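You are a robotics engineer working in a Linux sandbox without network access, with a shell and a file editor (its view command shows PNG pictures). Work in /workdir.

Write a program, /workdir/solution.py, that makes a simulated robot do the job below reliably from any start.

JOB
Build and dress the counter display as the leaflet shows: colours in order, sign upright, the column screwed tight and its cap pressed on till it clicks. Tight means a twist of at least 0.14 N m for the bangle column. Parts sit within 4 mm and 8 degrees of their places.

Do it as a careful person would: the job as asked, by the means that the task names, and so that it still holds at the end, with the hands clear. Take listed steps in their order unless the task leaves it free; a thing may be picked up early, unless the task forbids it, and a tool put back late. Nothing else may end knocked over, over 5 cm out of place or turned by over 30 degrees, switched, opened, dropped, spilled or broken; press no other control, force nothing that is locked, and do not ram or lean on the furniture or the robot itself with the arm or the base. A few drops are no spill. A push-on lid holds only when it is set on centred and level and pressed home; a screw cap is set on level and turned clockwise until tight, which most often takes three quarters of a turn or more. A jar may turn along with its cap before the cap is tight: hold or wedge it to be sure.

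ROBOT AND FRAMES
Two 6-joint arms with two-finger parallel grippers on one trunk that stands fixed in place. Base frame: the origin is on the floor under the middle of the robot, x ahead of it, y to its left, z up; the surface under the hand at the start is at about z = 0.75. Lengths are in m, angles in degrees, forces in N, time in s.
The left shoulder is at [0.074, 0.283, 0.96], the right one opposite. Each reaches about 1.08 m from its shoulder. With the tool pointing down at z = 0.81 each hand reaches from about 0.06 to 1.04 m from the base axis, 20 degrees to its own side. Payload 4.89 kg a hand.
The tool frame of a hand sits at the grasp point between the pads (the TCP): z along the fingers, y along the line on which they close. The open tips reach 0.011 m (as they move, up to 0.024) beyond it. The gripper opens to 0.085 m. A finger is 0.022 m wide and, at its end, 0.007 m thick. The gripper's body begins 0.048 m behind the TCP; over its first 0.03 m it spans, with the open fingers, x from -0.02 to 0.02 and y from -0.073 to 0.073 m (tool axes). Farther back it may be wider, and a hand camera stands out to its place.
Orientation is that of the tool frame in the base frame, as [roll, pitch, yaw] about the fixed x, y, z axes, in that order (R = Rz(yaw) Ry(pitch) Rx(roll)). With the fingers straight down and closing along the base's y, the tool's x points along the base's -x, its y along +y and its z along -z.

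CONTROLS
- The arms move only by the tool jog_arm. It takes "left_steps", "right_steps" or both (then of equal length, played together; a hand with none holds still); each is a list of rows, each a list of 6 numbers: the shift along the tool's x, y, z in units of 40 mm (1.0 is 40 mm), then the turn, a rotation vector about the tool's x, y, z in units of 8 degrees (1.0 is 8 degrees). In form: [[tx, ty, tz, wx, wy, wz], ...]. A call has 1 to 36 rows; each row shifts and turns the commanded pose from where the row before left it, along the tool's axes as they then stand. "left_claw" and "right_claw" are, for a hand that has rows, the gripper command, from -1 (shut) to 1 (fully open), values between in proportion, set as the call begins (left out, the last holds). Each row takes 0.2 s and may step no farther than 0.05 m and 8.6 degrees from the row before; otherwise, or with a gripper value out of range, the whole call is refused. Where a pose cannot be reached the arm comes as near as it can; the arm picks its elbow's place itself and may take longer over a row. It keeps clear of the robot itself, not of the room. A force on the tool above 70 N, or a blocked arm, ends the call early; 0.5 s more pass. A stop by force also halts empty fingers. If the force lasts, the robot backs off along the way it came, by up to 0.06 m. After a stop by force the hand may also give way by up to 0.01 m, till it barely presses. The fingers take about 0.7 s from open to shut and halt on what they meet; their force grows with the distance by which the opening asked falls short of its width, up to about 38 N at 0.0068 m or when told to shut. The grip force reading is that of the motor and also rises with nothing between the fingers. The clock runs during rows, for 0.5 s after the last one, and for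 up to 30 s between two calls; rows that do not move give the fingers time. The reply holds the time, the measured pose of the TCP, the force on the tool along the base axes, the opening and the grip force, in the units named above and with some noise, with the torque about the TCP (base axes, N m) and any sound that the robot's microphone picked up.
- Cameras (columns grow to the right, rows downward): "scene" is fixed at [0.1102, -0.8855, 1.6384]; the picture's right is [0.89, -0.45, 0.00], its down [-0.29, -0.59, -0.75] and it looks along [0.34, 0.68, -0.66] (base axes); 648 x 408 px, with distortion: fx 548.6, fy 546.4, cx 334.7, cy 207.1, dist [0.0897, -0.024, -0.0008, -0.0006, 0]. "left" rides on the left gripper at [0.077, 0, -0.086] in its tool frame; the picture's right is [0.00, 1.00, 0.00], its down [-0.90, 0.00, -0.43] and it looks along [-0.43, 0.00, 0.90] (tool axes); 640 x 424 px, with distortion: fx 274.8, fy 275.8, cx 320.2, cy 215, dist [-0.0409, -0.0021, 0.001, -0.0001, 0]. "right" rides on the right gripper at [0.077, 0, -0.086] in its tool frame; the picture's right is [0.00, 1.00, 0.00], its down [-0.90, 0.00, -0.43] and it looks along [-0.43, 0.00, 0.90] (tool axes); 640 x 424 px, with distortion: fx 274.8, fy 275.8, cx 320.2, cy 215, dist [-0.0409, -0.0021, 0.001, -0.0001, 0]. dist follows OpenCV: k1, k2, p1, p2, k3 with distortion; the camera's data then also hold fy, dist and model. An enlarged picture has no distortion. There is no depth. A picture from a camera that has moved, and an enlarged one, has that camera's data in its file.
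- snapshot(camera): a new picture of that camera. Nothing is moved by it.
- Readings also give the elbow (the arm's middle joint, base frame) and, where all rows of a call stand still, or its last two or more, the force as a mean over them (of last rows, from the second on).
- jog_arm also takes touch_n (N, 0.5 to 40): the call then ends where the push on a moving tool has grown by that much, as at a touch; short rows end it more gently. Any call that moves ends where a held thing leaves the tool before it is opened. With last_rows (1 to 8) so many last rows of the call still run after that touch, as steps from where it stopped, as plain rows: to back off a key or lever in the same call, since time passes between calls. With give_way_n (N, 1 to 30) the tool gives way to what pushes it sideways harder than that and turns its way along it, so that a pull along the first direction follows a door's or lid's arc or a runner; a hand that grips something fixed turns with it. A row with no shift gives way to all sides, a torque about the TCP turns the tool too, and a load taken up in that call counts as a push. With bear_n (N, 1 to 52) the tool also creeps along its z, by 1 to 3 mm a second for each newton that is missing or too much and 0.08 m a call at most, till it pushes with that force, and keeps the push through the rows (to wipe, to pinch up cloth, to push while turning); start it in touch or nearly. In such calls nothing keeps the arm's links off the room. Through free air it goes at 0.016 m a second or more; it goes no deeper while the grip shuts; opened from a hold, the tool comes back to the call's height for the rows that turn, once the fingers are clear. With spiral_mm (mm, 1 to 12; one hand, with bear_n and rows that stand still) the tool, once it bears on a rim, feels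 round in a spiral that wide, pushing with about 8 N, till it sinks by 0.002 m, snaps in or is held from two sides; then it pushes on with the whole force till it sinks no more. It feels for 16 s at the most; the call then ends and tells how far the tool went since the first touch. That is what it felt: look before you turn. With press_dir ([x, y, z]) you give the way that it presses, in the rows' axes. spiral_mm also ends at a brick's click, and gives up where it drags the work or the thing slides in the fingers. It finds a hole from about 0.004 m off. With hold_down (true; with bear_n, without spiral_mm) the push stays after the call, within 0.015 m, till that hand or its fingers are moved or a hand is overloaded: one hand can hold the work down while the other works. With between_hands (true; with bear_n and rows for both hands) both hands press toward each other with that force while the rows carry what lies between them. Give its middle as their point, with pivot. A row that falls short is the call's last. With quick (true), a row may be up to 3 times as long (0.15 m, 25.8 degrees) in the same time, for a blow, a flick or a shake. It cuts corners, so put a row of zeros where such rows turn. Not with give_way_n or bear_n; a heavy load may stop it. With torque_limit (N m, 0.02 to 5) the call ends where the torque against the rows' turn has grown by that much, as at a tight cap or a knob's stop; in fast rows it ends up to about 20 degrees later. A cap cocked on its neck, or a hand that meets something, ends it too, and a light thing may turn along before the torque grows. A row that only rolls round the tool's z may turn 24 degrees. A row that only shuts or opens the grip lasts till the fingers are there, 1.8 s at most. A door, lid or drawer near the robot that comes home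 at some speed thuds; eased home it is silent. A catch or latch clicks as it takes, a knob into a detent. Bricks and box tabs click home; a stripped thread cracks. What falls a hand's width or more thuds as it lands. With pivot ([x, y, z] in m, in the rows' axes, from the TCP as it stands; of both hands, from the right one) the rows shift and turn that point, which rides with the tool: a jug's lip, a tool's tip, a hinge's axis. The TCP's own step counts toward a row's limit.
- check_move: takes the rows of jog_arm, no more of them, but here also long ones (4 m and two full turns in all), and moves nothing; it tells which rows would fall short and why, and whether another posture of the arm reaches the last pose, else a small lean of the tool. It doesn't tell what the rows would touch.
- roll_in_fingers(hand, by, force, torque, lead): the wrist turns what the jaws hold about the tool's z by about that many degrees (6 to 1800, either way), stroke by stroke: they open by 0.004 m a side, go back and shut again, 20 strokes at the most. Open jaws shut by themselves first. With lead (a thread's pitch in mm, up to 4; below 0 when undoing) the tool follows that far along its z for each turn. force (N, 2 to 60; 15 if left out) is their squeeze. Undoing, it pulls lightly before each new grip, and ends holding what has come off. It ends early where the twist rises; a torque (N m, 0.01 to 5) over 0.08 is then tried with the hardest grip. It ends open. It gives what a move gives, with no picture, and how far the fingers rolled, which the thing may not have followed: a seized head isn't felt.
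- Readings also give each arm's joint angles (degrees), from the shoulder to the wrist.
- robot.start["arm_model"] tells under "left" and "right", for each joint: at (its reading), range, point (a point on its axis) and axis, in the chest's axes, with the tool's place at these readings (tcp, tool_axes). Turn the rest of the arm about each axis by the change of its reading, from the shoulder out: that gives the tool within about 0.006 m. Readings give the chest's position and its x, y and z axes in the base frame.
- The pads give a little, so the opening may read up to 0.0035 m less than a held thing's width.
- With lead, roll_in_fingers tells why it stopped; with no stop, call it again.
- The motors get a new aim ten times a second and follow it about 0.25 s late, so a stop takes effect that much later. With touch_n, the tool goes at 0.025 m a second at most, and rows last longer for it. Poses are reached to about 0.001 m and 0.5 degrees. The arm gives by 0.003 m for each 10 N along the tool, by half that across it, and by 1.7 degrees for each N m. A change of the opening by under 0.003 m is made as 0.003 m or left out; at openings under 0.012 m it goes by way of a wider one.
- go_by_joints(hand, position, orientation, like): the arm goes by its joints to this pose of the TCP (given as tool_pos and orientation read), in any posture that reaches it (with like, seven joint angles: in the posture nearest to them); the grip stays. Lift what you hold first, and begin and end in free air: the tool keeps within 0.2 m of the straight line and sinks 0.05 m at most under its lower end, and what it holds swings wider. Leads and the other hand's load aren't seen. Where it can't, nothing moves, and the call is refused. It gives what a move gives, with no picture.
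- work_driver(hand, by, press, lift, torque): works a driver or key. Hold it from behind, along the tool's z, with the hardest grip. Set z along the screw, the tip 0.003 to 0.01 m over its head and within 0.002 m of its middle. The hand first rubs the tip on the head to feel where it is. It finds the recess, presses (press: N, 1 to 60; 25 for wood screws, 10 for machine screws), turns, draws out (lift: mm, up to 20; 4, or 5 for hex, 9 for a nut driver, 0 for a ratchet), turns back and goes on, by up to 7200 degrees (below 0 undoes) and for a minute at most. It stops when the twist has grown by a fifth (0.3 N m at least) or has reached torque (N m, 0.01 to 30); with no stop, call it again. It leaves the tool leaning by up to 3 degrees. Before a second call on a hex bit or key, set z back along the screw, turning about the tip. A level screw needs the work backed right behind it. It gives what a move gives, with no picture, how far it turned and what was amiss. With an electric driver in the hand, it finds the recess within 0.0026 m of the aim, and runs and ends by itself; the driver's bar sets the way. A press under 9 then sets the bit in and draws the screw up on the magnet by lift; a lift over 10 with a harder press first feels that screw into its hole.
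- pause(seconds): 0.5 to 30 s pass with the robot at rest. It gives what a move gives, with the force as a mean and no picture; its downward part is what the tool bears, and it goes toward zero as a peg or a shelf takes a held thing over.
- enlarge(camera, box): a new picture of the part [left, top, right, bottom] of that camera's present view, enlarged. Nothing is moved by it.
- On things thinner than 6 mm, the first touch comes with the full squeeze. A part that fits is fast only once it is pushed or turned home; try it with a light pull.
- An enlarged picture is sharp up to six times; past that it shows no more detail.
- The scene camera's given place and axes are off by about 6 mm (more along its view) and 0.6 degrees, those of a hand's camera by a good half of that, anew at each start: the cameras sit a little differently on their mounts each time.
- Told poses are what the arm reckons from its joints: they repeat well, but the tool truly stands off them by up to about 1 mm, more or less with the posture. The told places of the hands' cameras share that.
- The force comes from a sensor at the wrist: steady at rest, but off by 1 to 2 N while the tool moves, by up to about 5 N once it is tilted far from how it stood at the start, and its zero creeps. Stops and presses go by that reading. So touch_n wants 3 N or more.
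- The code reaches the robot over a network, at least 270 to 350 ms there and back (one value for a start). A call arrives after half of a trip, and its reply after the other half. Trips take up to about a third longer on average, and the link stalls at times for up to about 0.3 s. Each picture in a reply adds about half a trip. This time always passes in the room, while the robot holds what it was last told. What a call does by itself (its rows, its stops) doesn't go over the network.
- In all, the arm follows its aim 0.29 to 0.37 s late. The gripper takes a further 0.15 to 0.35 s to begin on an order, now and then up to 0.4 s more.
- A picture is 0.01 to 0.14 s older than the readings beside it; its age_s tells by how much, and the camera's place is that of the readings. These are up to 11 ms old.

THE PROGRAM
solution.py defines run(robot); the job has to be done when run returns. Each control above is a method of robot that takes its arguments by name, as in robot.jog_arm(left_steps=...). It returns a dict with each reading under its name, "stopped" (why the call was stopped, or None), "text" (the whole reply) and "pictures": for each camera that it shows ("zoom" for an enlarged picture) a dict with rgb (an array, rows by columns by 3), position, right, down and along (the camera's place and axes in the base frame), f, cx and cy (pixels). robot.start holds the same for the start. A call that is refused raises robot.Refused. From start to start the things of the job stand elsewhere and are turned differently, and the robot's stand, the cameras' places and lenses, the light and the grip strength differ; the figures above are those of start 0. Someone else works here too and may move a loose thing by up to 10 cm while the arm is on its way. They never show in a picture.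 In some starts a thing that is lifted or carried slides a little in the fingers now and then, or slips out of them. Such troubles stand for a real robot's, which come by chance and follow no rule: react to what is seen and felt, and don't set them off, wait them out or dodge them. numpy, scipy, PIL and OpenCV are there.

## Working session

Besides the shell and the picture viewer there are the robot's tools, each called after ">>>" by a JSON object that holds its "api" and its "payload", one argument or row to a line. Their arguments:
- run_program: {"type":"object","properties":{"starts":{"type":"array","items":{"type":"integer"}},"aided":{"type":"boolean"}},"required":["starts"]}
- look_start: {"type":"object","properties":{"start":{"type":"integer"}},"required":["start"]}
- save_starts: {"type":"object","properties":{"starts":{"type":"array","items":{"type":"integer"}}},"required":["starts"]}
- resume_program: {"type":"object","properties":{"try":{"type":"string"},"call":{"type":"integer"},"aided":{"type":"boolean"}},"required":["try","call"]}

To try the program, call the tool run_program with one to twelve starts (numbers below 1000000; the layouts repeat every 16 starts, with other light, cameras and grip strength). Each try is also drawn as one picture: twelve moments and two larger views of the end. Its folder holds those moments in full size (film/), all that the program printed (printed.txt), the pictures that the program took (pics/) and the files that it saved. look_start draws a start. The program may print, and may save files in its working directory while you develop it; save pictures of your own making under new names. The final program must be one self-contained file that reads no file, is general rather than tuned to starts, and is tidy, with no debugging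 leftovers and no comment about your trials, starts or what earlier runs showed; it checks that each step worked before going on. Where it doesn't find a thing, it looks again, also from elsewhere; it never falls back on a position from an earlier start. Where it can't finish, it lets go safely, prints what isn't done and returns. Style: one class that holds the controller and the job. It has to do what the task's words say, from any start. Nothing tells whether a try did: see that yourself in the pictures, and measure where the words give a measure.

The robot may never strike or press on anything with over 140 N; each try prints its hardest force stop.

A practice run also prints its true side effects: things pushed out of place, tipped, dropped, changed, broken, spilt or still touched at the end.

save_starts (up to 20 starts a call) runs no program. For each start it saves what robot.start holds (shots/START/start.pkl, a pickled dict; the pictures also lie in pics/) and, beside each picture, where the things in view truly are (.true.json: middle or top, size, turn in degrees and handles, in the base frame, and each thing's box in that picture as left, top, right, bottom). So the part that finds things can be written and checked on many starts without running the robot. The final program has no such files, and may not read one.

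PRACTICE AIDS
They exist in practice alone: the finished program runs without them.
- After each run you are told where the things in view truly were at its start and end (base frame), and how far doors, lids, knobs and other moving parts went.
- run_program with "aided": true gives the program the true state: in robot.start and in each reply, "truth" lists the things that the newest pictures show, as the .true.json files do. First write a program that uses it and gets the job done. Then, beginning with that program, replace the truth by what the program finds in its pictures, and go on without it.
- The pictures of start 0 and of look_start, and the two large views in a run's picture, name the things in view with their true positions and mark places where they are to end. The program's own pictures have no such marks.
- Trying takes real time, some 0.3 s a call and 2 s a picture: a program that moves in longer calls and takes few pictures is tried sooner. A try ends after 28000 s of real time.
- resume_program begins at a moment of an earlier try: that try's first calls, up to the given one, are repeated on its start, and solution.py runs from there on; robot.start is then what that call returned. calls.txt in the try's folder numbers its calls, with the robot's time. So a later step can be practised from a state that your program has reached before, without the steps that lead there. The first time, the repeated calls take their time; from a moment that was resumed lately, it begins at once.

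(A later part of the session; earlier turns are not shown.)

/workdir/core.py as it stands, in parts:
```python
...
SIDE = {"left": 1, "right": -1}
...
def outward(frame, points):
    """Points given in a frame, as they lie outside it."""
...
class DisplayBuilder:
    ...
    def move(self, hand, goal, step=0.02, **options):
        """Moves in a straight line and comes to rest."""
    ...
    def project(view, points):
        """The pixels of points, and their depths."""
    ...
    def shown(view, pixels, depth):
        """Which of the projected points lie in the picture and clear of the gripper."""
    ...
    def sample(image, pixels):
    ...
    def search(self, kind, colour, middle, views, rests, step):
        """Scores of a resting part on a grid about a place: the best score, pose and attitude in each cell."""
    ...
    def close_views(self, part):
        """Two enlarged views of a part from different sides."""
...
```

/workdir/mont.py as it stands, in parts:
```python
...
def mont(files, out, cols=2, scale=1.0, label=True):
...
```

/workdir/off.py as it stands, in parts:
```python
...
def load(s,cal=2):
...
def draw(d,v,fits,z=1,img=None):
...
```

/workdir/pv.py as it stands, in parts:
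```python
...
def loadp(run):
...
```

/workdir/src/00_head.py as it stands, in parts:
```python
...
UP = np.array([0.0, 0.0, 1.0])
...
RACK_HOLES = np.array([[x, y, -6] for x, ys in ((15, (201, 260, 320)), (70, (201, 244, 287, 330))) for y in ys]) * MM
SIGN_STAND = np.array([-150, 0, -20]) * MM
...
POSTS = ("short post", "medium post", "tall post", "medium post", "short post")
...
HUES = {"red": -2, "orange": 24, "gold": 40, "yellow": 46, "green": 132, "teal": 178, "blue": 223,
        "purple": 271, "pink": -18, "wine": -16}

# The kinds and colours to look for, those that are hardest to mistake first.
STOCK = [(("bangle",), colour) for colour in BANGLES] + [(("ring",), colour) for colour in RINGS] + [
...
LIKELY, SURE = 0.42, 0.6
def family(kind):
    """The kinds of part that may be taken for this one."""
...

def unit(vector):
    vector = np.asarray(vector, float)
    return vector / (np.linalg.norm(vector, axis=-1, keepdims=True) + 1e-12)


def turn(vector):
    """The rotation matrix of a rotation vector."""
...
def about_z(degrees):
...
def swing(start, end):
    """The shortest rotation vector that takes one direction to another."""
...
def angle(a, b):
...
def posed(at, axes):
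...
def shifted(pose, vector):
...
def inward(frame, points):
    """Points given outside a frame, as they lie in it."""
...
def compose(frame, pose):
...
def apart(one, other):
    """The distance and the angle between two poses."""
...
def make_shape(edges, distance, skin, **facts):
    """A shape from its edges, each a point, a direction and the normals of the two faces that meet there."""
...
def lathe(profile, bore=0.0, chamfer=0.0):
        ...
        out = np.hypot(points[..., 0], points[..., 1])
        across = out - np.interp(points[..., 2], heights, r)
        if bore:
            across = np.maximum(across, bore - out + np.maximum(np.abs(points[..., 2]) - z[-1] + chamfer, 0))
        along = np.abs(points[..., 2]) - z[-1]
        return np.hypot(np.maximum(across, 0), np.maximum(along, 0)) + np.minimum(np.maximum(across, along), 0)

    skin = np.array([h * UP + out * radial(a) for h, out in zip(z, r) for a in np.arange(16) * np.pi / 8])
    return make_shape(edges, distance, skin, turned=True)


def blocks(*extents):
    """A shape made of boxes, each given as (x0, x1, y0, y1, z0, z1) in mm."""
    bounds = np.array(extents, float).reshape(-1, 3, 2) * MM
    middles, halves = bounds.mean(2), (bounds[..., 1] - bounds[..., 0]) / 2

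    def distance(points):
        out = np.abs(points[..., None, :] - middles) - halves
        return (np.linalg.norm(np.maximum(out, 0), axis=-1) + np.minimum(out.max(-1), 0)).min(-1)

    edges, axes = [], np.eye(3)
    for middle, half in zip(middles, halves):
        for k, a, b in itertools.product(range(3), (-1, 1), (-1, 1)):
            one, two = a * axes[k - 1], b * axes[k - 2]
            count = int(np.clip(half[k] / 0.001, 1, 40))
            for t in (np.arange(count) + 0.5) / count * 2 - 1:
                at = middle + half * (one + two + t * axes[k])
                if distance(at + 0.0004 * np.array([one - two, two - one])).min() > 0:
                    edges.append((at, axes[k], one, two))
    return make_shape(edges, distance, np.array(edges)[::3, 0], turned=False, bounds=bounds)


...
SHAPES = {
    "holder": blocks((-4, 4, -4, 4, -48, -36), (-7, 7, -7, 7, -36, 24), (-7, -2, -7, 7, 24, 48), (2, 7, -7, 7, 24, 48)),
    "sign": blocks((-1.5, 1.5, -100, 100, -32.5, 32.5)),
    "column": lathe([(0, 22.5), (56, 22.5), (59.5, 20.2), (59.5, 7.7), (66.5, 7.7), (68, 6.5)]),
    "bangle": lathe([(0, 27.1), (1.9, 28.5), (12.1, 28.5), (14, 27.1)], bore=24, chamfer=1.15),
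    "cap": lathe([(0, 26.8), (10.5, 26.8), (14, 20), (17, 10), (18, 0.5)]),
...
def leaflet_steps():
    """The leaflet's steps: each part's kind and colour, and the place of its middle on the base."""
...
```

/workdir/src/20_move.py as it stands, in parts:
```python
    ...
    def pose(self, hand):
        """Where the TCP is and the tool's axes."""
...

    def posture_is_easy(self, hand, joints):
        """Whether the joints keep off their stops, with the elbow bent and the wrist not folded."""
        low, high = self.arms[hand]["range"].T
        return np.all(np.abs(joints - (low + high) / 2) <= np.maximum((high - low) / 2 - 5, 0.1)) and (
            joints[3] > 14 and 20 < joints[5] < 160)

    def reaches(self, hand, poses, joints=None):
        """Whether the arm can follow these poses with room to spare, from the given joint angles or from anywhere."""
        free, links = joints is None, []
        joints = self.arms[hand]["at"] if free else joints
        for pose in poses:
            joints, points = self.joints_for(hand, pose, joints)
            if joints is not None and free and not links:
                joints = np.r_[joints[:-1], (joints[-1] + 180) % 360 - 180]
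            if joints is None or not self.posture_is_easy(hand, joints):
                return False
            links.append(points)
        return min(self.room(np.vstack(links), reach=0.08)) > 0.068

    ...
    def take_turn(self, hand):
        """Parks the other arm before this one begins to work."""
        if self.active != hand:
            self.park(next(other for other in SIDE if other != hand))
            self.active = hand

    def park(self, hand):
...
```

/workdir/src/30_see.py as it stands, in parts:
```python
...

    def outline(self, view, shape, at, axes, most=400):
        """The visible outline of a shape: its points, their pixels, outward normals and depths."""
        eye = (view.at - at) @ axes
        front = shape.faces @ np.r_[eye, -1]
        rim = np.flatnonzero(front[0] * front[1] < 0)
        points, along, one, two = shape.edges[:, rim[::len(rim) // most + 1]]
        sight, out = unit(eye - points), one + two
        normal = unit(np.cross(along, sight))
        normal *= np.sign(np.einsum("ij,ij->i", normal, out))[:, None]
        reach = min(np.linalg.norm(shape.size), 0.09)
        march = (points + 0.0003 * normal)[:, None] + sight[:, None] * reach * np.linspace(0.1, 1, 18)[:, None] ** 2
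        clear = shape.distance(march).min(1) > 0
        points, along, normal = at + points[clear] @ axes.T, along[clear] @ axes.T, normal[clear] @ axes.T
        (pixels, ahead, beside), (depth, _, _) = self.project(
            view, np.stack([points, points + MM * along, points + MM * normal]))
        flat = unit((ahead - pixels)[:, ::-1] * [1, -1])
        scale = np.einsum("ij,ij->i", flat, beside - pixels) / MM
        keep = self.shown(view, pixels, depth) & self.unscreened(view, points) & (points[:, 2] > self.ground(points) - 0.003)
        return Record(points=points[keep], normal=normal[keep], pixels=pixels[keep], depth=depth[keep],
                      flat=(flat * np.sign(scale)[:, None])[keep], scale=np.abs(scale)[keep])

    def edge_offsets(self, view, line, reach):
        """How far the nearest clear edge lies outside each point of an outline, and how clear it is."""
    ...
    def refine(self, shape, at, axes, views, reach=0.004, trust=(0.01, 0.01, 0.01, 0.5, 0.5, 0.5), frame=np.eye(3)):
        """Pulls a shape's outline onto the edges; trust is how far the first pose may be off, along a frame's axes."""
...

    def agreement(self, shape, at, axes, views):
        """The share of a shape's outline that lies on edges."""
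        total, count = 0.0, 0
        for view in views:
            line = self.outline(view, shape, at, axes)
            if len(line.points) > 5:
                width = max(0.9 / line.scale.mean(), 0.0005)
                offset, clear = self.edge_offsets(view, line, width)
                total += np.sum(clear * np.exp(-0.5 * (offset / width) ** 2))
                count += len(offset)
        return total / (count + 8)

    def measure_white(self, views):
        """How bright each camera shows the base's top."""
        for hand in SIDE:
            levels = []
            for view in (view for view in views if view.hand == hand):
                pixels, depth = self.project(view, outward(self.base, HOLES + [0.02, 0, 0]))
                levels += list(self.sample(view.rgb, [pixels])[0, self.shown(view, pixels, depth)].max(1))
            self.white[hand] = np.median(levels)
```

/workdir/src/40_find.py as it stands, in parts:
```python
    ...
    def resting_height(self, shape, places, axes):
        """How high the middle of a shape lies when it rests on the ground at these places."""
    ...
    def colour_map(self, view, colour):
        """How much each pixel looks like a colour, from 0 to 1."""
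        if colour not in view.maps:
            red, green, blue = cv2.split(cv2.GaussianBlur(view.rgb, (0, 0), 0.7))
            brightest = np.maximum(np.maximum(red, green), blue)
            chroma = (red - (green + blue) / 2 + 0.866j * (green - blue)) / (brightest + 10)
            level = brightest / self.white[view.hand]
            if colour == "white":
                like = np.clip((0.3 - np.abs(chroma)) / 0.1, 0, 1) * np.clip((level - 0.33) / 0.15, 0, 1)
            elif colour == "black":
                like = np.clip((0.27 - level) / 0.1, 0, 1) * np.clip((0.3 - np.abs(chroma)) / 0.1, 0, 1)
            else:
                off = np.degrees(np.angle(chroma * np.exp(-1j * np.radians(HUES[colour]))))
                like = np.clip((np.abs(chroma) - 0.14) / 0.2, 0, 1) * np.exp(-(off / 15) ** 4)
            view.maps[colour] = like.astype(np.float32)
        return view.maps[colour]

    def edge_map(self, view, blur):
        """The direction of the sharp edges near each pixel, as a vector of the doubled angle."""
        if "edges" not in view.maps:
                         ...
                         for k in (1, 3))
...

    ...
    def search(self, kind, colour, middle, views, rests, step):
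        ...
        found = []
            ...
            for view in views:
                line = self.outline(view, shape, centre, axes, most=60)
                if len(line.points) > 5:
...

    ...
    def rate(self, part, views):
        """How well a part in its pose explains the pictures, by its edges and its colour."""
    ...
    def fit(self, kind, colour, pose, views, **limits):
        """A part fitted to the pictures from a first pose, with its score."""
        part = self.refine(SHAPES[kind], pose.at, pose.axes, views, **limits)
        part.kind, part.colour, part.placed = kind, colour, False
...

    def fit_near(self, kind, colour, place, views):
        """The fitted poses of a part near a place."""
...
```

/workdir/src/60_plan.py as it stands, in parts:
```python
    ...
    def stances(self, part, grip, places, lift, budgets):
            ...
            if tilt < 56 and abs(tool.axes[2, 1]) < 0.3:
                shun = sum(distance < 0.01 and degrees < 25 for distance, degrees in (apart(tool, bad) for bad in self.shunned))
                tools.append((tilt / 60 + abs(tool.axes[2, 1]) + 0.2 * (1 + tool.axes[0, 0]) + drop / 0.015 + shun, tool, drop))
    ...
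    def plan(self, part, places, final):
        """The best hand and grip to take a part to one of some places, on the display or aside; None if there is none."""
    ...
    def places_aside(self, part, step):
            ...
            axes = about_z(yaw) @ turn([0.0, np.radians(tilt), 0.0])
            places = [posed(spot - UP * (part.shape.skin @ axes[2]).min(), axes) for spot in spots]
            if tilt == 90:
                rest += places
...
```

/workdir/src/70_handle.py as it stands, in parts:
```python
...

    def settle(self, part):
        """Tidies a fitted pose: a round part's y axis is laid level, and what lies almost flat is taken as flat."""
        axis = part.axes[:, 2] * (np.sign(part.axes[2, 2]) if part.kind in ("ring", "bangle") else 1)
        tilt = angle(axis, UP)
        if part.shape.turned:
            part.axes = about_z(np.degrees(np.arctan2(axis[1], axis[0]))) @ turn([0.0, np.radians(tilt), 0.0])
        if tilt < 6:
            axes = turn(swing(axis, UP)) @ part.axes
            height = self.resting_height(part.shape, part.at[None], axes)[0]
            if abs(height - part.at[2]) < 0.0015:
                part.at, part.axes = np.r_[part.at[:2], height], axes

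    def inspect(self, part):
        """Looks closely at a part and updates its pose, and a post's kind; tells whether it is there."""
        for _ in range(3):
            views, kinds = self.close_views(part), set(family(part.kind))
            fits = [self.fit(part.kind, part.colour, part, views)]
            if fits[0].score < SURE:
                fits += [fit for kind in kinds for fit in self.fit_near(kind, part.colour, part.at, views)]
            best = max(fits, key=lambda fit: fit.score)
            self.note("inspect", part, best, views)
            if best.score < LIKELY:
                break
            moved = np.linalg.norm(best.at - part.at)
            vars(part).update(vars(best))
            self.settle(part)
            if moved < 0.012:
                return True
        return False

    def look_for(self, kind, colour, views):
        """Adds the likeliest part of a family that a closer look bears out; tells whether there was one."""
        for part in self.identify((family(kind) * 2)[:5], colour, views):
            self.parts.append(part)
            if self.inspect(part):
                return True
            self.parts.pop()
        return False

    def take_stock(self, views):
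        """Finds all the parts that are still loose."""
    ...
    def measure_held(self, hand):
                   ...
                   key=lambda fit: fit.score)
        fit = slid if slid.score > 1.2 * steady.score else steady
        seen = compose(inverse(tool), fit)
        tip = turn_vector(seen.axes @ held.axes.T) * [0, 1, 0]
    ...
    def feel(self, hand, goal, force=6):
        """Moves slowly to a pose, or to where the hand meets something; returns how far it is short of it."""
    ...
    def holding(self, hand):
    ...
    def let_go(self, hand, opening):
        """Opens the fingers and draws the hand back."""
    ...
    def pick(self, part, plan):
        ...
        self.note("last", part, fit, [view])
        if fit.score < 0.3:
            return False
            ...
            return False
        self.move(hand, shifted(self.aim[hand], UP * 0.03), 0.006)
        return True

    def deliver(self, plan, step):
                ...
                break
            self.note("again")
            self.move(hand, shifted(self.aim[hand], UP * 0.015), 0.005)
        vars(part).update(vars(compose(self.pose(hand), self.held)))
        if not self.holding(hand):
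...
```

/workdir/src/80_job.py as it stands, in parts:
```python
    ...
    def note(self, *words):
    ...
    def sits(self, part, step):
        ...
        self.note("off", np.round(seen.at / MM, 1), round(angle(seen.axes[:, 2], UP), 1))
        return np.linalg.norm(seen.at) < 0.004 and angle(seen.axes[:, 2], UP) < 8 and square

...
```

```bash
cd /workdir && python3 - <<'E'
from off import *
import re,collections
O=pickle.load(open('runs/020_start16/probe.pkl','rb'))
def why(t):
    m=re.search(r'row (\d+): ([^;]*)',t); return (m.group(2),int(m.group(1))) if m else ('ok',0)
S=np.array([.074,.283,.96]); R=[]
for h,g,j,L,t,dense in O:
    w,row=why(t); L=L*[1,SIDE[h],1]; P=L[row-1:row] if row else L
    W=P[:,:3].reshape(-1,3)
    R.append((w[-6:],np.linalg.norm(W-S,axis=1).min(),np.linalg.norm(P[:,4:]-S,axis=2).min(),np.linalg.norm(W[:,:2],axis=1).min(),np.linalg.norm(W-S*[1,-1,1],axis=1).min(),P[:,1,1].min(),j[3]))
for r in sorted(R,key=lambda r:-r[6])[:34]: print(r[0],np.round(r[1:],2),end=' | ')
print()
for name,rule in dict(a=lambda r:r[3]>.15 and r[4]>.28 and r[5]>-.14,b=lambda r:r[3]>.15 and r[4]>.28 and r[5]>-.14 and r[6]<149).items(): print(name,collections.Counter((r[0],bool(rule(r))) for r in R))
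E
```

```text
s body [  0.26   0.26   0.42   0.72   0.38 158.97] | ok [  0.13   0.21   0.34   0.57   0.19 158.91] | ok [  0.17   0.23   0.38   0.61   0.18 158.86] | ok [  0.21   0.26   0.38   0.58   0.18 158.53] | ok [  0.1    0.19   0.26   0.52   0.12 157.49] | ok [  0.22   0.24   0.38   0.58   0.18 157.17] | ok [  0.09   0.18   0.22   0.42   0.19 156.8 ] | ok [  0.08   0.11   0.19   0.4    0.19 156.48] | ok [  0.2    0.24   0.37   0.56   0.15 155.61] | ok [  0.16   0.23   0.34   0.55   0.19 155.48] | ok [  0.24   0.27   0.39   0.61   0.2  155.39] | ok [  0.07   0.13   0.17   0.41   0.17 154.45] | s body [  0.25   0.29   0.34   0.66   0.31 154.31] | s body [  0.26   0.25   0.43   0.7    0.38 154.25] | ok [  0.14   0.21   0.32   0.48   0.19 154.08] | ok [  0.12   0.2    0.26   0.48   0.04 154.01] | ok [  0.21   0.25   0.4    0.6    0.18 153.69] | ok [  0.22   0.24   0.39   0.61   0.18 153.54] | ok [  0.18   0.24   0.33   0.53   0.17 153.44] | ok [  0.16   0.23   0.28   0.52   0.18 152.77] | s body [  0.27   0.26   0.44   0.72   0.39 152.16] | ok [  0.15   0.24   0.29   0.56   0.06 152.14] | ok [  0.14   0.2    0.28   0.47   0.12 152.01] | ok [  0.2    0.25   0.4    0.61   0.18 151.88] | ok [  0.21   0.26   0.4    0.61   0.12 151.86] | ok [  0.11   0.16   0.21   0.37   0.19 151.79] | ok [  0.19   0.25   0.34   0.6    0.18 151.67] | ok [  0.21   0.26   0.4    0.61   0.2  151.48] | ok [  0.22   0.26   0.39   0.6    0.18 151.36] | ok [  0.24   0.27   0.4    0.61   0.19 151.31] | ok [  0.22   0.27   0.4    0.6    0.18 150.76] | s body [  0.26   0.32   0.5    0.72   0.42 150.75] | ok [  0.11   0.15   0.23   0.47   0.14 150.55] | ok [  0.26   0.27   0.4    0.61   0.18 150.27] | 
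a Counter({('ok', True): 352, ('ok', False): 55, ('er arm', False): 22, ('s body', True): 8, ('s body', False): 3})
b Counter({('ok', True): 316, ('ok', False): 91, ('er arm', False): 22, ('s body', False): 10, ('s body', True): 1})
```

```bash
cd /workdir && python3 - <<'E'
p='src/30_see.py'; s=open(p).read()
s=s.replace('''    def outline(self, view, shape, at, axes, most=400):
        """The visible outline of a shape: its points, their pixels, outward normals and depths."""
        eye = (view.at - at) @ axes
        front = shape.faces @ np.r_[eye, -1]
        rim = np.flatnonzero(front[0] * front[1] < 0)
''','''    def outline(self, view, shape, at, axes, most=400, creases=True):
        """The visible outline of a shape, with a block's creases: the points, their pixels, outward normals and depths."""
        eye = (view.at - at) @ axes
        front = shape.faces @ np.r_[eye, -1]
        rim = np.flatnonzero(front.max(0) > 0 if creases and shape.creased else front[0] * front[1] < 0)
''')
a=s.index("    def agreement("); b=s.index("    def measure_white")
s=s[:a]+'''    def agreement(self, shape, at, axes, views):
        """The share of a shape's outline that lies on edges; it counts for less if they all run one way."""
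        total, count = 0.0, 0
        for view in views:
            line = self.outline(view, shape, at, axes)
            if len(line.points) > 5:
                width = max(0.9 / line.scale.mean(), 0.0005)
                offset, clear = self.edge_offsets(view, line, width)
                match = clear * np.exp(-0.5 * (offset / width) ** 2)
                ways = (line.flat @ np.array([about_z(way)[:2, 0] for way in range(0, 180, 15)]).T) ** 4
                worst = np.min((match @ ways + 3 * match.mean()) / (ways.sum(0) + 3))
                total += len(match) * match.mean() ** 0.6 * worst**0.4
                count += len(match)
        return total / (count + 8)

'''+s[b:]
open(p,'w').write(s)
p='src/00_head.py'; s=open(p).read()
s=s.replace("make_shape(edges, distance, skin, turned=True)","make_shape(edges, distance, skin, turned=True, creased=False)")
s=s.replace('''def blocks(*extents):''','''def blocks(*extents, creased=False):''').replace("turned=False, bounds=bounds)","turned=False, creased=creased, bounds=bounds)")
s=s.replace('''(-7, -2, -7, 7, 24, 48), (2, 7, -7, 7, 24, 48)),''','''(-7, -2, -7, 7, 24, 48), (2, 7, -7, 7, 24, 48),
                     creased=True),''')
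open(p,'w').write(s)
p='src/40_find.py'; s=open(p).read()
s=s.replace("most=60)","most=60, creases=False)")
s=s.replace('''        part = self.refine(SHAPES[kind], pose.at''','''        views = [self.unprinted(view) for view in views] if kind == "sign" else views
        part = self.refine(SHAPES[kind], pose.at''')
s=s.replace('''    def edge_map(''','''    def unprinted(self, view):
        """A view whose only edges are those of the sign, with its print painted over."""
        plain = cv2.morphologyEx(self.colour_map(view, "wine"), cv2.MORPH_CLOSE, np.ones((5, 5)))
        return Record(**{**vars(view), "tones": np.dstack([0.3 * cv2.GaussianBlur(plain, (0, 0), 0.7)] * 3)})

    def edge_map(''')
open(p,'w').write(s)
p='src/20_move.py'; s=open(p).read()
s=s.replace('''            if joints is None or not self.posture_is_easy(hand, joints):
''','''            if joints is None or not self.posture_is_easy(hand, joints, points[:3]):
''')
a=s.index("    def posture_is_easy"); b=s.index("    def reaches")
s=s[:a]+'''    def posture_is_easy(self, hand, joints, wrist):
        """Whether the joints keep off their stops, the elbow is bent, and the wrist is clear of the trunk and the other arm."""
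        low, high = self.arms[hand]["range"].T
        shoulder = self.arms[other_hand(hand)]["point"][1]
        return (np.all(np.abs(joints - (low + high) / 2) <= np.maximum((high - low) / 2 - 5, 0.1))
                and joints[3] > 14 and 20 < joints[5] < 160 and wrist[1, 1] * SIDE[hand] > -0.15
                and np.hypot(*wrist.T[:2]).min() > 0.15 and np.linalg.norm(inward(self.chest, wrist) - shoulder, axis=1).min() > 0.28)

'''+s[b:]
s=s.replace("self.park(next(other for other in SIDE if other != hand))","self.park(other_hand(hand))")
open(p,'w').write(s)
p='src/00_head.py'; s=open(p).read()
s=s.replace('''def unit(vector):''','''def other_hand(hand):
    return "left" if hand == "right" else "right"


def unit(vector):''')
open(p,'w').write(s)
E
python3 build.py; export OMP_NUM_THREADS=1; cat > t_re.py <<'E'
from pv import *
import itertools,collections
R=collections.defaultdict(list)
for run in sys.argv[1:]:
    d,P=loadp(run)
    if run==sys.argv[1]: print(d.arms['left']['point'][:2])
    for n,G in itertools.groupby(P,lambda p:(p.n,p.tag)):
        G=list(G); p=G[0]; V=[g.view for g in G]; f=p.fit
        if p.tag=='inspect' and f.kind in('holder','sign') and p.truth:
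            g=d.fit(f.kind,f.colour,p.prior,V); yaw=lambda x:(np.degrees(np.arctan2(x.axes[1,0],x.axes[0,0]))-(p.truth.get('turn',0) if 0 else 0)+45)%90-45
            if p.truth['tilt']<5: print(run[-2:],n[0],f.kind,f'old s{f.score:.2f} y{yaw(f):.1f} t{angle(f.axes[:,2],UP):.1f}',np.round((f.at-p.truth['centre'])*1e3,1),f'new s{g.score:.2f} y{yaw(g):.1f} t{angle(g.axes[:,2],UP):.1f}',np.round((g.at-p.truth['centre'])*1e3,1))
        new=d.rate(f,[d.unprinted(v) for v in V] if f.kind=='sign' else V)
        good=p.truth is not None and np.linalg.norm(f.at-p.truth['centre'])<.003
        if good or f.kind in('cap','column') and f.score>.42: R[p.tag,f.kind].append((f.score,new))
        elif f.score>.3 and f.colour!='black': print('  ?',run[-2:],n,f.kind,f.colour,round(f.score,2),round(new,2))
for k,v in sorted(R.items()): v=np.array(v); print(k,len(v),'min',v.min(0).round(2),'med',np.median(v,0).round(2))
E
python3 t_re.py 019_start18 019_start19 019_start21 019_start22
```

```text
[[0.06   0.42   0.    ]
 [0.0796 0.2834 0.    ]]
18 5 holder old s0.56 y0.8 t0.8 [ 1.1  0.5 -0. ] new s0.56 y-0.9 t0.6 [0.5 0.2 1. ]
18 25 holder old s0.57 y1.0 t1.1 [ 0.8  0.2 -0.1] new s0.55 y0.3 t0.9 [0.6 0.2 0.1]
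18 29 holder old s0.57 y-0.6 t0.7 [1.  0.3 0.3] new s0.56 y-0.2 t0.5 [0.5 0.3 0.8]
  ? 18 (38, 'held') holder gold 0.6 0.56
18 49 holder old s0.57 y-0.3 t1.0 [0.6 0.3 0.4] new s0.52 y-0.6 t0.7 [0.7 0.3 0.3]
18 53 sign old s0.72 y0.5 t1.2 [ 1.6 -0.  -2.5] new s0.79 y0.0 t0.5 [ 2.4  0.  -2.7]
  ? 18 (62, 'held') sign wine 0.75 0.42
18 74 sign old s0.69 y0.7 t5.1 [ 1.8 -3.3 -7.5] new s0.49 y1.0 t8.7 [ 3.7 -2.5 -8.3]
  ? 18 (74, 'inspect') sign wine 0.69 0.13
18 80 sign old s0.67 y0.7 t5.1 [ 2.2 -3.2 -7.5] new s0.47 y1.3 t9.0 [ 3.  -2.7 -6.7]
  ? 18 (80, 'inspect') sign wine 0.67 0.12
18 87 sign old s0.68 y0.1 t6.2 [-2. -5. -2.] new s0.43 y0.8 t9.6 [ 1.3 -1.6 -4.7]
  ? 18 (87, 'inspect') sign wine 0.68 0.14
19 5 holder old s0.61 y0.1 t0.7 [ 0.4 -0.2 -0.6] new s0.62 y0.1 t0.6 [ 0.1 -0.  -0.3]
19 25 holder old s0.64 y0.4 t0.6 [ 0.8 -0.3 -0.6] new s0.60 y0.5 t0.7 [ 0.7 -0.3 -0.5]
19 29 holder old s0.61 y0.2 t0.6 [ 0.9  0.1 -0.8] new s0.60 y0.5 t0.7 [ 0.5  0.3 -0.5]
19 49 holder old s0.65 y0.8 t0.7 [ 0.5 -0.3 -0.8] new s0.61 y0.3 t0.7 [ 0.4 -0.3 -0.7]
19 53 sign old s0.77 y0.2 t0.4 [ 1.9 -0.2 -2.6] new s0.59 y0.0 t2.8 [ 2.2 -0.3 -1.3]
  ? 19 (53, 'inspect') sign wine 0.77 0.62
19 59 sign old s0.83 y-0.6 t0.8 [ 1.7  0.1 -2.7] new s0.58 y-0.1 t2.8 [ 2.1 -0.2 -1.1]
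  ? 19 (59, 'inspect') sign wine 0.83 0.65
19 79 sign old s0.79 y1.1 t1.2 [ 2.  -1.  -3.1] new s0.70 y0.1 t3.0 [ 4.  -0.8 -3.8]
  ? 19 (79, 'inspect') sign wine 0.79 0.44
  ? 19 (627, 'inspect') ring orange 0.4 0.38
  ? 19 (637, 'inspect') ring orange 0.71 0.47
  ? 19 (641, 'inspect') ring orange 0.64 0.42
  ? 19 (647, 'inspect') ring orange 0.71 0.48
  ? 19 (650, 'last') ring orange 0.32 0.27
  ? 19 (659, 'inspect') ring orange 0.68 0.54
21 5 holder old s0.63 y0.4 t0.5 [ 0.3  0.2 -0.1] new s0.63 y0.2 t0.6 [0.  0.4 0.2]
21 25 holder old s0.65 y1.1 t0.6 [ 0.4 -0.4 -0.1] new s0.64 y0.7 t0.6 [ 0.4 -0.4 -0.1]
21 29 holder old s0.63 y0.2 t0.6 [ 0.5  0.3 -0.1] new s0.63 y0.4 t0.5 [ 0.3  0.4 -0. ]
21 49 holder old s0.63 y1.5 t0.8 [ 0.7 -0.3 -0.4] new s0.60 y0.1 t0.8 [ 0.7 -0.2 -0.4]
21 53 sign old s0.77 y-0.1 t0.5 [ 1.5 -0.3 -2.3] new s0.67 y-0.1 t1.2 [ 2.2 -0.2 -2.1]
21 73 sign old s0.80 y0.2 t0.2 [ 1.9  0.2 -2.3] new s0.71 y-0.1 t2.9 [ 3.5  0.2 -2.5]
  ? 21 (73, 'inspect') sign wine 0.8 0.41
  ? 21 (488, 'inspect') ring green 0.41 0.4
22 5 holder old s0.62 y0.4 t0.5 [ 0.6 -0.  -0.6] new s0.63 y0.3 t0.6 [ 0.3  0.2 -0.3]
22 25 holder old s0.64 y0.7 t0.6 [ 0.1 -0.2 -0.3] new s0.61 y0.2 t0.6 [ 0.  -0.2 -0.2]
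22 29 holder old s0.60 y0.6 t0.7 [ 0.5  0.4 -0.5] new s0.58 y1.1 t0.7 [ 0.   0.8 -0.2]
22 49 holder old s0.64 y0.4 t0.7 [ 0.4 -0.2 -0.6] new s0.58 y-0.4 t0.7 [ 0.5 -0.2 -0.6]
22 53 sign old s0.81 y-0.1 t0.5 [ 0.8  0.2 -1.2] new s0.76 y0.2 t0.1 [ 1.3  0.2 -1.3]
22 73 sign old s0.74 y0.1 t0.0 [ 2.1  0.1 -3. ] new s0.69 y0.0 t3.0 [ 3.2  0.  -2.1]
  ? 22 (73, 'inspect') sign wine 0.74 0.4
('held', 'bangle') 12 min [0.72 0.69] med [0.78 0.75]
('held', 'cap') 4 min [0.68 0.6 ] med [0.75 0.72]
('held', 'column') 7 min [0.67 0.65] med [0.76 0.73]
('held', 'holder') 7 min [0.48 0.4 ] med [0.55 0.48]
('held', 'medium post') 6 min [0.62 0.61] med [0.66 0.65]
('held', 'ring') 11 min [0.69 0.68] med [0.73 0.71]
('held', 'short post') 9 min [0.23 0.22] med [0.65 0.63]
('held', 'sign') 3 min [0.63 0.24] med [0.7  0.51]
('held', 'tall post') 3 min [0.26 0.25] med [0.66 0.64]
('inspect', 'bangle') 26 min [0.71 0.68] med [0.81 0.79]
('inspect', 'cap') 8 min [0.75 0.73] med [0.84 0.82]
('inspect', 'column') 12 min [0.69 0.67] med [0.82 0.8 ]
('inspect', 'holder') 16 min [0.56 0.51] med [0.62 0.59]
('inspect', 'medium post') 12 min [0.6  0.55] med [0.69 0.66]
('inspect', 'ring') 20 min [0.68 0.64] med [0.74 0.72]
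('inspect', 'short post') 24 min [0.61 0.58] med [0.8  0.78]
('inspect', 'sign') 3 min [0.72 0.58] med [0.77 0.62]
('inspect', 'tall post') 7 min [0.61 0.55] med [0.79 0.73]
('last', 'bangle') 13 min [0.8  0.79] med [0.86 0.85]
('last', 'cap') 4 min [0.74 0.71] med [0.79 0.78]
('last', 'column') 8 min [0.78 0.74] med [0.84 0.83]
('last', 'holder') 8 min [0.62 0.54] med [0.7  0.62]
('last', 'medium post') 6 min [0.7  0.68] med [0.71 0.7 ]
('last', 'ring') 12 min [0.68 0.63] med [0.78 0.77]
('last', 'short post') 9 min [0.69 0.65] med [0.76 0.76]
('last', 'sign') 4 min [0.36 0.29] med [0.65 0.65]
('last', 'tall post') 4 min [0.74 0.73] med [0.78 0.76]
```

```bash
cd /workdir && export OMP_NUM_THREADS=1; cat > t_x.py <<'E'
from pv import *
import itertools,collections
R=collections.defaultdict(list)
def chroma(d,v,f):
    px,dep=d.project(v,outward(f,f.shape.core)); ok=d.shown(v,px,dep)
    if ok.sum()<10: return None
    c=d.sample(v.rgb,[px])[0,ok]; z=(c[:,0]-(c[:,1]+c[:,2])/2+.866j*(c[:,1]-c[:,2]))/(c.max(1)+10)
    return np.median(abs(z)),np.degrees(np.angle(z.mean())),np.median(c.max(1))/d.white[v.hand]
for run in sys.argv[1:]:
    d,P=loadp(run)
    for p in P:
        f=p.fit
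        if f.score<.5: continue
        c=chroma(d,p.view,f)
        if c: R[f.colour+('' if p.truth or f.kind!='ring' else '?')].append(c)
for k,v in sorted(R.items()): print(k,len(v),*[np.percentile(x,[0,50,100]).round(2) for x in np.array(v).T])
d,P=loadp('019_start20'); p=P[0]; print(p.prior.axes[:,0],p.fit.axes[:,0],d.fit('holder','gold',p.prior,[P[0].view,P[1].view]).axes[:,0])
E
python3 t_x.py 019_start18 019_start19 019_start21 019_start22 018_start16
```

```text
black 30 [0.03 0.06 0.11] [-170.12   37.37  154.9 ] [0.08 0.13 0.29]
blue 12 [0.41 0.53 0.59] [-136.67 -136.03 -134.42] [0.32 0.52 0.74]
gold 76 [0.5  0.55 0.67] [32.12 40.93 44.69] [0.29 0.73 0.94]
green 20 [0.38 0.47 0.55] [116.2  133.59 138.48] [0.13 0.46 0.56]
orange 22 [0.55 0.61 0.66] [21.65 23.99 26.35] [0.29 0.73 0.93]
orange? 8 [0.34 0.36 0.38] [33.46 33.95 34.19] [0.32 0.47 0.5 ]
pink 33 [0.34 0.4  0.44] [-20.13 -12.91   0.47] [0.44 0.66 0.9 ]
purple 12 [0.29 0.39 0.47] [-95.17 -84.19 -68.6 ] [0.31 0.48 0.59]
red 27 [0.55 0.63 0.69] [-3.09  0.41  4.79] [0.35 0.57 0.77]
teal 30 [0.22 0.49 0.65] [153.59 172.33 178.21] [0.27 0.44 0.66]
white 202 [0.01 0.06 0.15] [ 35.43  65.25 124.23] [0.37 0.69 1.13]
wine 29 [0.39 0.45 0.48] [-14.82  -2.4    1.7 ] [0.19 0.34 0.51]
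yellow 32 [0.51 0.62 0.67] [41.98 46.55 48.25] [0.33 0.63 0.85]
[-0.9998 -0.0222 -0.    ] [-0.9526  0.3041  0.0034] [-0.9999 -0.0111 -0.0052]
```

```bash
cd /workdir && python3 - <<'E'
p='src/40_find.py'; s=open(p).read()
s=s.replace('''                like = np.clip((np.abs(chroma) - 0.14) / 0.2, 0, 1) * np.exp(-(off / 15) ** 4)''','''                pale = 0.3 if colour in LIKE_WOOD else 0.14
                like = np.clip((np.abs(chroma) - pale) / 0.2, 0, 1) * np.exp(-(off / 15) ** 4)''')
open(p,'w').write(s)
p='src/00_head.py'; s=open(p).read()
s=s.replace('''"wine": -16}
''','''"wine": -16}
LIKE_WOOD = ("orange", "gold", "yellow")
''')
open(p,'w').write(s)

p='src/70_handle.py'; s=open(p).read()
a=s.index("    def settle("); b=s.index("    def look_for(")
s=s[:a]+'''    def settle(self, part):
        """Tidies a fitted pose: a part's sides are laid level, and what lies almost flat is taken as flat."""
        axis = part.axes[:, 2] * (np.sign(part.axes[2, 2]) if part.kind in ("ring", "bangle") else 1)
        tilt = angle(axis, UP)
        if part.shape.turned:
            part.axes = about_z(np.degrees(np.arctan2(axis[1], axis[0]))) @ turn([0.0, np.radians(tilt), 0.0])
        elif part.kind == "holder" and 45 < tilt < 135:
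            spin = (np.degrees(np.arctan2(part.axes[2, 1], part.axes[2, 0])) + 45) % 90 - 45
            part.axes = part.axes @ about_z(spin * (abs(spin) < 15))
        if tilt < 6:
            axes = turn(swing(axis, UP)) @ part.axes
            height = self.resting_height(part.shape, part.at[None], axes)[0]
            if abs(height - part.at[2]) < 0.0015:
                part.at, part.axes = np.r_[part.at[:2], height], axes

    def seats(self, part):
        """The poses near a part in which the display, the rack or the stand would hold it."""
        seats = [compose(self.base, step.place) for step in self.steps if (step.kind, step.colour) == (part.kind, part.colour)]
        if part.kind == "holder" or part.kind in POSTS:
            seats += [compose(self.board, posed(hole + UP * (part.shape.size[2] / 2 - 0.012), np.eye(3))) for hole in RACK_HOLES]
        if part.kind == "sign":
            seats.append(compose(self.board, posed(SIGN_STAND + UP * part.shape.size[2] / 2, np.eye(3))))
            seats = [shifted(seat, seat.axes[:, 1] * np.clip(inward(seat, part.at)[1], -0.05, 0.05)) for seat in seats]
        return [seat for seat in seats if np.linalg.norm(seat.at - part.at) < 0.02]

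    def best_fit(self, part, views):
        """The pose near a part that explains the views best; a seat, or the part's way up so far, wins a close call."""
        kind, colour = part.kind, part.colour
        fits = [(1.0, self.fit(kind, colour, part, views))]
        for seat, spin in itertools.product(self.seats(part), (0, 90) if kind == "holder" else (0,)):
            trust = (0.0005, 0.005 if kind == "sign" else 0.0005, 0.0002, 0.002, 0.002, 0.002)
            fits.append((1.1 - spin / 3000, self.fit(kind, colour, posed(seat.at, seat.axes @ about_z(spin)), views, trust=trust)))
        if max(fit.score for _, fit in fits) < SURE:
            fits += [(0.97, fit) for other in set(family(kind)) for fit in self.fit_near(other, colour, part.at, views)]
        _, best = max(fits, key=lambda item: item[0] * item[1].score)
        if kind not in ("ring", "bangle", "sign") and best.axes[2, 2] < 0.9:
            others = itertools.product(set(family(kind)), (0, np.pi), (0, 90) if kind == "holder" else (0,))
            fits += [(0.97, self.fit(other, colour, posed(best.at, best.axes @ turn([0, flip, 0]) @ about_z(spin)), views))
                     for other, flip, spin in others]
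        self.note("fits", [round(float(weight * fit.score), 2) for weight, fit in fits])
        return max(fits, key=lambda item: item[0] * item[1].score)[1]

    def inspect(self, part):
        """Looks closely at a part and updates its pose, and a post's kind; tells whether it is there."""
        for _ in range(3):
            views = self.close_views(part)
            best = self.best_fit(part, views)
            self.note("inspect", part, best, views)
            if best.score < LIKELY:
                break
            moved = np.linalg.norm(best.at - part.at)
            vars(part).update(vars(best))
            self.settle(part)
            if moved < 0.012:
                return True
        return False

'''+s[b:]
s=s.replace("        fit = slid if slid.score > 1.2 * steady.score else steady\n",'''        fit = slid if slid.score > 1.2 * steady.score and part.kind != "sign" else steady\n''')
s=s.replace('''        self.move(hand, shifted(self.aim[hand], UP * 0.03), 0.006)
        return True
''','''        gripped = self.aim[hand]
        if self.feel(hand, shifted(gripped, UP * 0.03), 10) > 0.005 and self.holding(hand):
            self.note("stuck")
            self.feel(hand, gripped)
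            self.let_go(hand, opening)
            return False
        return True
''')
s=s.replace('''            self.note("again")
''','''            self.note("again")
            self.shunned.append(plan.put.tool)
''')
s=s.replace("if fit.score < 0.3:","if fit.score < 0.25:")
open(p,'w').write(s)

p='src/60_plan.py'; s=open(p).read()
s=s.replace("shun = sum(distance < 0.01 and degrees < 25 for","shun = sum(distance < 0.02 and degrees < 25 for")
s=s.replace('''            places = [posed(spot - UP * (part.shape.skin @ axes[2]).min(), axes) for spot in spots]
''','''            places = [posed(spot - UP * (part.shape.skin @ axes[2]).min(), axes @ about_z(spin))
                      for spot in spots for spin in ((0, 90) if part.kind == "holder" else (0,))]
''')
open(p,'w').write(s)
p='src/80_job.py'; s=open(p).read()
s=s.replace("np.linalg.norm(seen.at) < 0.004 and","np.linalg.norm(seen.at) < (0.004 if step.kind in self.fastened else 0.003) and")
open(p,'w').write(s)
E
python3 build.py; export OMP_NUM_THREADS=1; cat > t_re.py <<'E'
from pv import *
import itertools,collections
for run in sys.argv[1:]:
    d,P=loadp(run); d.steps=leaflet_steps(); log=[]; d.note=lambda *w:log.append(w[1]); k=0
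    for n,G in itertools.groupby(P,lambda p:(p.n,p.tag)):
        G=list(G); p=G[0]; V=[g.view for g in G]; f=p.fit; q=p.prior; q.shape=SHAPES[q.kind]
        if p.tag=='inspect' and (f.kind=='sign' or f.kind=='holder' and k<5 or .3<f.score<.5 or f.axes[2,2]<.8 and f.kind not in('ring','holder')):
            k+=f.kind=='holder'; d.parts=p.others
            g=d.best_fit(q,V); print(run[-2:],n[0],f.kind,f'old s{f.score:.2f} t{angle(f.axes[:,2],UP):.0f} new {g.kind if g.kind!=f.kind else ""} s{g.score:.2f} t{angle(g.axes[:,2],UP):.1f} turned{apart(f,g)[1]:.0f}',p.truth and np.round((g.at-p.truth['centre'])*1e3,1),log[-1][:13])
E
python3 t_re.py 019_start17 019_start18 019_start19 019_start20 019_start22 | grep -v 'holder old s0.[56]. t[01] '
```

```text
17 63 holder old s0.58 t88 new  s0.57 t89.5 turned4 [-0.5  0.5  0.5] [0.57, 0.55, 0.55, 0.55, 0.55, 0.51, 0.35, 0.38]Traceback (most recent call last):
  File "/workdir/t_re.py", line 6, in <module>
    G=list(G); p=G[0]; V=[g.view for g in G]; f=p.fit; q=p.prior; q.shape=SHAPES[q.kind]
                                                                                 ^^^^^^
AttributeError: 'types.SimpleNamespace' object has no attribute 'kind'
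```

```bash
cd /workdir && export OMP_NUM_THREADS=1; sed -i 's/q=p.prior; q.shape=SHAPES\[q.kind\]/q=p.prior; q.shape=SHAPES[getattr(q,"kind",f.kind)]/' t_re.py; python3 t_re.py 019_start18 019_start19 019_start20 019_start22 | grep -v 'holder old s0.[56]. t[01] '
```

```text
18 53 sign old s0.72 t1 new  s0.79 t0.5 turned2 [ 2.4  0.  -2.7] [0.79, 0.41]
18 74 sign old s0.69 t5 new  s0.49 t8.7 turned4 [ 3.7 -2.5 -8.3] [0.49, 0.2]
18 80 sign old s0.67 t5 new  s0.47 t9.0 turned4 [ 3.  -2.7 -6.7] [0.47, 0.07]
18 87 sign old s0.68 t6 new  s0.43 t9.6 turned4 [ 1.3 -1.6 -4.7] [0.43, 0.28]
18 92 column old s0.85 t90 new  s0.83 t89.9 turned0 None [0.83, 0.82, 0.3]
19 53 sign old s0.77 t0 new  s0.59 t2.8 turned2 [ 2.2 -0.3 -1.3] [0.59, 0.52, 0.58, 0.12, 0.32]
19 59 sign old s0.83 t1 new  s0.54 t0.0 turned1 [ 0.1 -0.6 -0.5] [0.58, 0.59, 0.56, 0.3, 0.19]
19 79 sign old s0.79 t1 new  s0.70 t3.0 turned3 [ 4.  -0.8 -3.8] [0.7, 0.31]
19 84 column old s0.80 t90 new  s0.78 t89.8 turned0 None [0.78, 0.75, 0.34]
19 406 tall post old s0.80 t96 new  s0.75 t96.1 turned0 [ 0.3  0.2 -0.3] [0.75, 0.2, 0.29, 0.42, 0.18, 0.73, 0.29]
19 507 tall post old s0.85 t90 new  s0.83 t90.3 turned0 [ 0.4  0.3 -0.9] [0.83, 0.14, 0.21, 0.49, 0.14, 0.81, 0.31]
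19 627 ring old s0.40 t27 new  s0.63 t0.0 turned52 [ 0.5  0.3 -0.9] [0.38, 0.69]
20 64 holder old s0.58 t86 new  s0.53 t88.6 turned6 [-0.8  0.4  0.5] [0.53, 0.52, 0.52, 0.46, 0.52, 0.46, 0.4, 0.38]
20 116 holder old s0.57 t86 new  s0.53 t88.3 turned6 [-1.   0.5  0.9] [0.53, 0.52, 0.52, 0.3, 0.52, 0.46, 0.4, 0.38]
20 167 holder old s0.61 t90 new  s0.57 t89.7 turned3 [-0.3  0.1 -0.6] [0.57, 0.55, 0.55, 0.35, 0.55, 0.48, 0.42, 0.4]
20 219 holder old s0.63 t90 new  s0.59 t89.6 turned2 [-0.2 -0.  -0.6] [0.59, 0.57, 0.52, 0.34, 0.58, 0.52, 0.42, 0.41]
22 53 sign old s0.81 t0 new  s0.76 t0.1 turned1 [ 1.3  0.2 -1.3] [0.76, 0.66]
22 73 sign old s0.74 t0 new  s0.69 t3.0 turned3 [ 3.2  0.  -2.1] [0.69, 0.3]
22 78 column old s0.89 t91 new  s0.87 t90.6 turned0 None [0.87, 0.85, 0.32]
22 336 short post old s0.76 t89 new  s0.74 t89.4 turned0 [ 0.3 -0.6  0.4] [0.74, 0.7, 0.29, 0.32, 0.19, 0.23, 0.29]
22 353 short post old s0.83 t90 new  s0.81 t90.4 turned0 [-0.4  0.4  0.4] [0.81, 0.79, 0.28, 0.3, 0.21, 0.24, 0.37]
22 361 short post old s0.84 t90 new  s0.82 t90.5 turned0 [-0.3  0.3  0.3] [0.82, 0.79, 0.29, 0.28, 0.19, 0.24, 0.37]
22 369 short post old s0.84 t91 new  s0.83 t90.6 turned0 [-0.3  0.3  0.5] [0.83, 0.8, 0.29, 0.3, 0.23, 0.25, 0.37]
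22 377 short post old s0.81 t90 new  s0.78 t90.3 turned0 [-0.3  0.2  0.2] [0.78, 0.76, 0.29, 0.29, 0.21, 0.24, 0.37]
22 385 short post old s0.84 t90 new  s0.82 t90.3 turned0 [-0.2  0.2  0.4] [0.82, 0.8, 0.3, 0.28, 0.2, 0.25, 0.38]
22 393 short post old s0.84 t90 new  s0.83 t90.2 turned0 [-0.5  0.5  0.5] [0.83, 0.8, 0.28, 0.3, 0.21, 0.25, 0.37]
22 401 short post old s0.84 t90 new  s0.82 t90.3 turned0 [-0.5  0.5  0.8] [0.82, 0.8, 0.31, 0.28, 0.2, 0.25, 0.38]
22 409 short post old s0.83 t91 new  s0.82 t90.6 turned0 [-0.1  0.4  0.2] [0.82, 0.8, 0.3, 0.27, 0.21, 0.25, 0.37]
22 417 short post old s0.82 t91 new  s0.81 t90.7 turned0 [0.  0.3 0.2] [0.81, 0.8, 0.29, 0.3, 0.19, 0.25, 0.37]
```

```bash
cd /workdir && export OMP_NUM_THREADS=1; cat > t_x.py <<'E'
from pv import *
I=[]
for run,n in (('019_start22',73),('019_start18',53)):
    d,P=loadp(run); p=[p for p in P if p.n==n][0]; f=NS(at=np.array(p.truth['centre'])+[0,0,.0005],axes=np.eye(3),shape=SHAPES['sign']); v=p.view; print(p.truth)
    u=d.project(v,f.at)[0].astype(int); box=np.s_[max(0,2*u[1]-260):2*u[1]+140,max(0,2*u[0]-420):2*u[0]+280]
    I.append(draw(d,v,[f],2)[box]); m=cv2.resize((d.unprinted(v).tones/.3*255).astype(np.uint8),None,fx=2,fy=2); I.append(draw(d,v,[f],2,m)[box])
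mont(I,'v/a.png',2,1)
E
python3 t_x.py
```

```text
{'name': 'display sign', 'centre': [0.59, 0.087, 0.876], 'size': [0.2, 0.003, 0.065], 'yaw': 90.0, 'tilt': 0, 'foot_top_z': [0.844, 0.909]}
{'name': 'display sign', 'centre': [0.295, 0.05, 0.794], 'size': [0.2, 0.003, 0.065], 'yaw': -90.0, 'tilt': 0, 'foot_top_z': [0.762, 0.827]}
```

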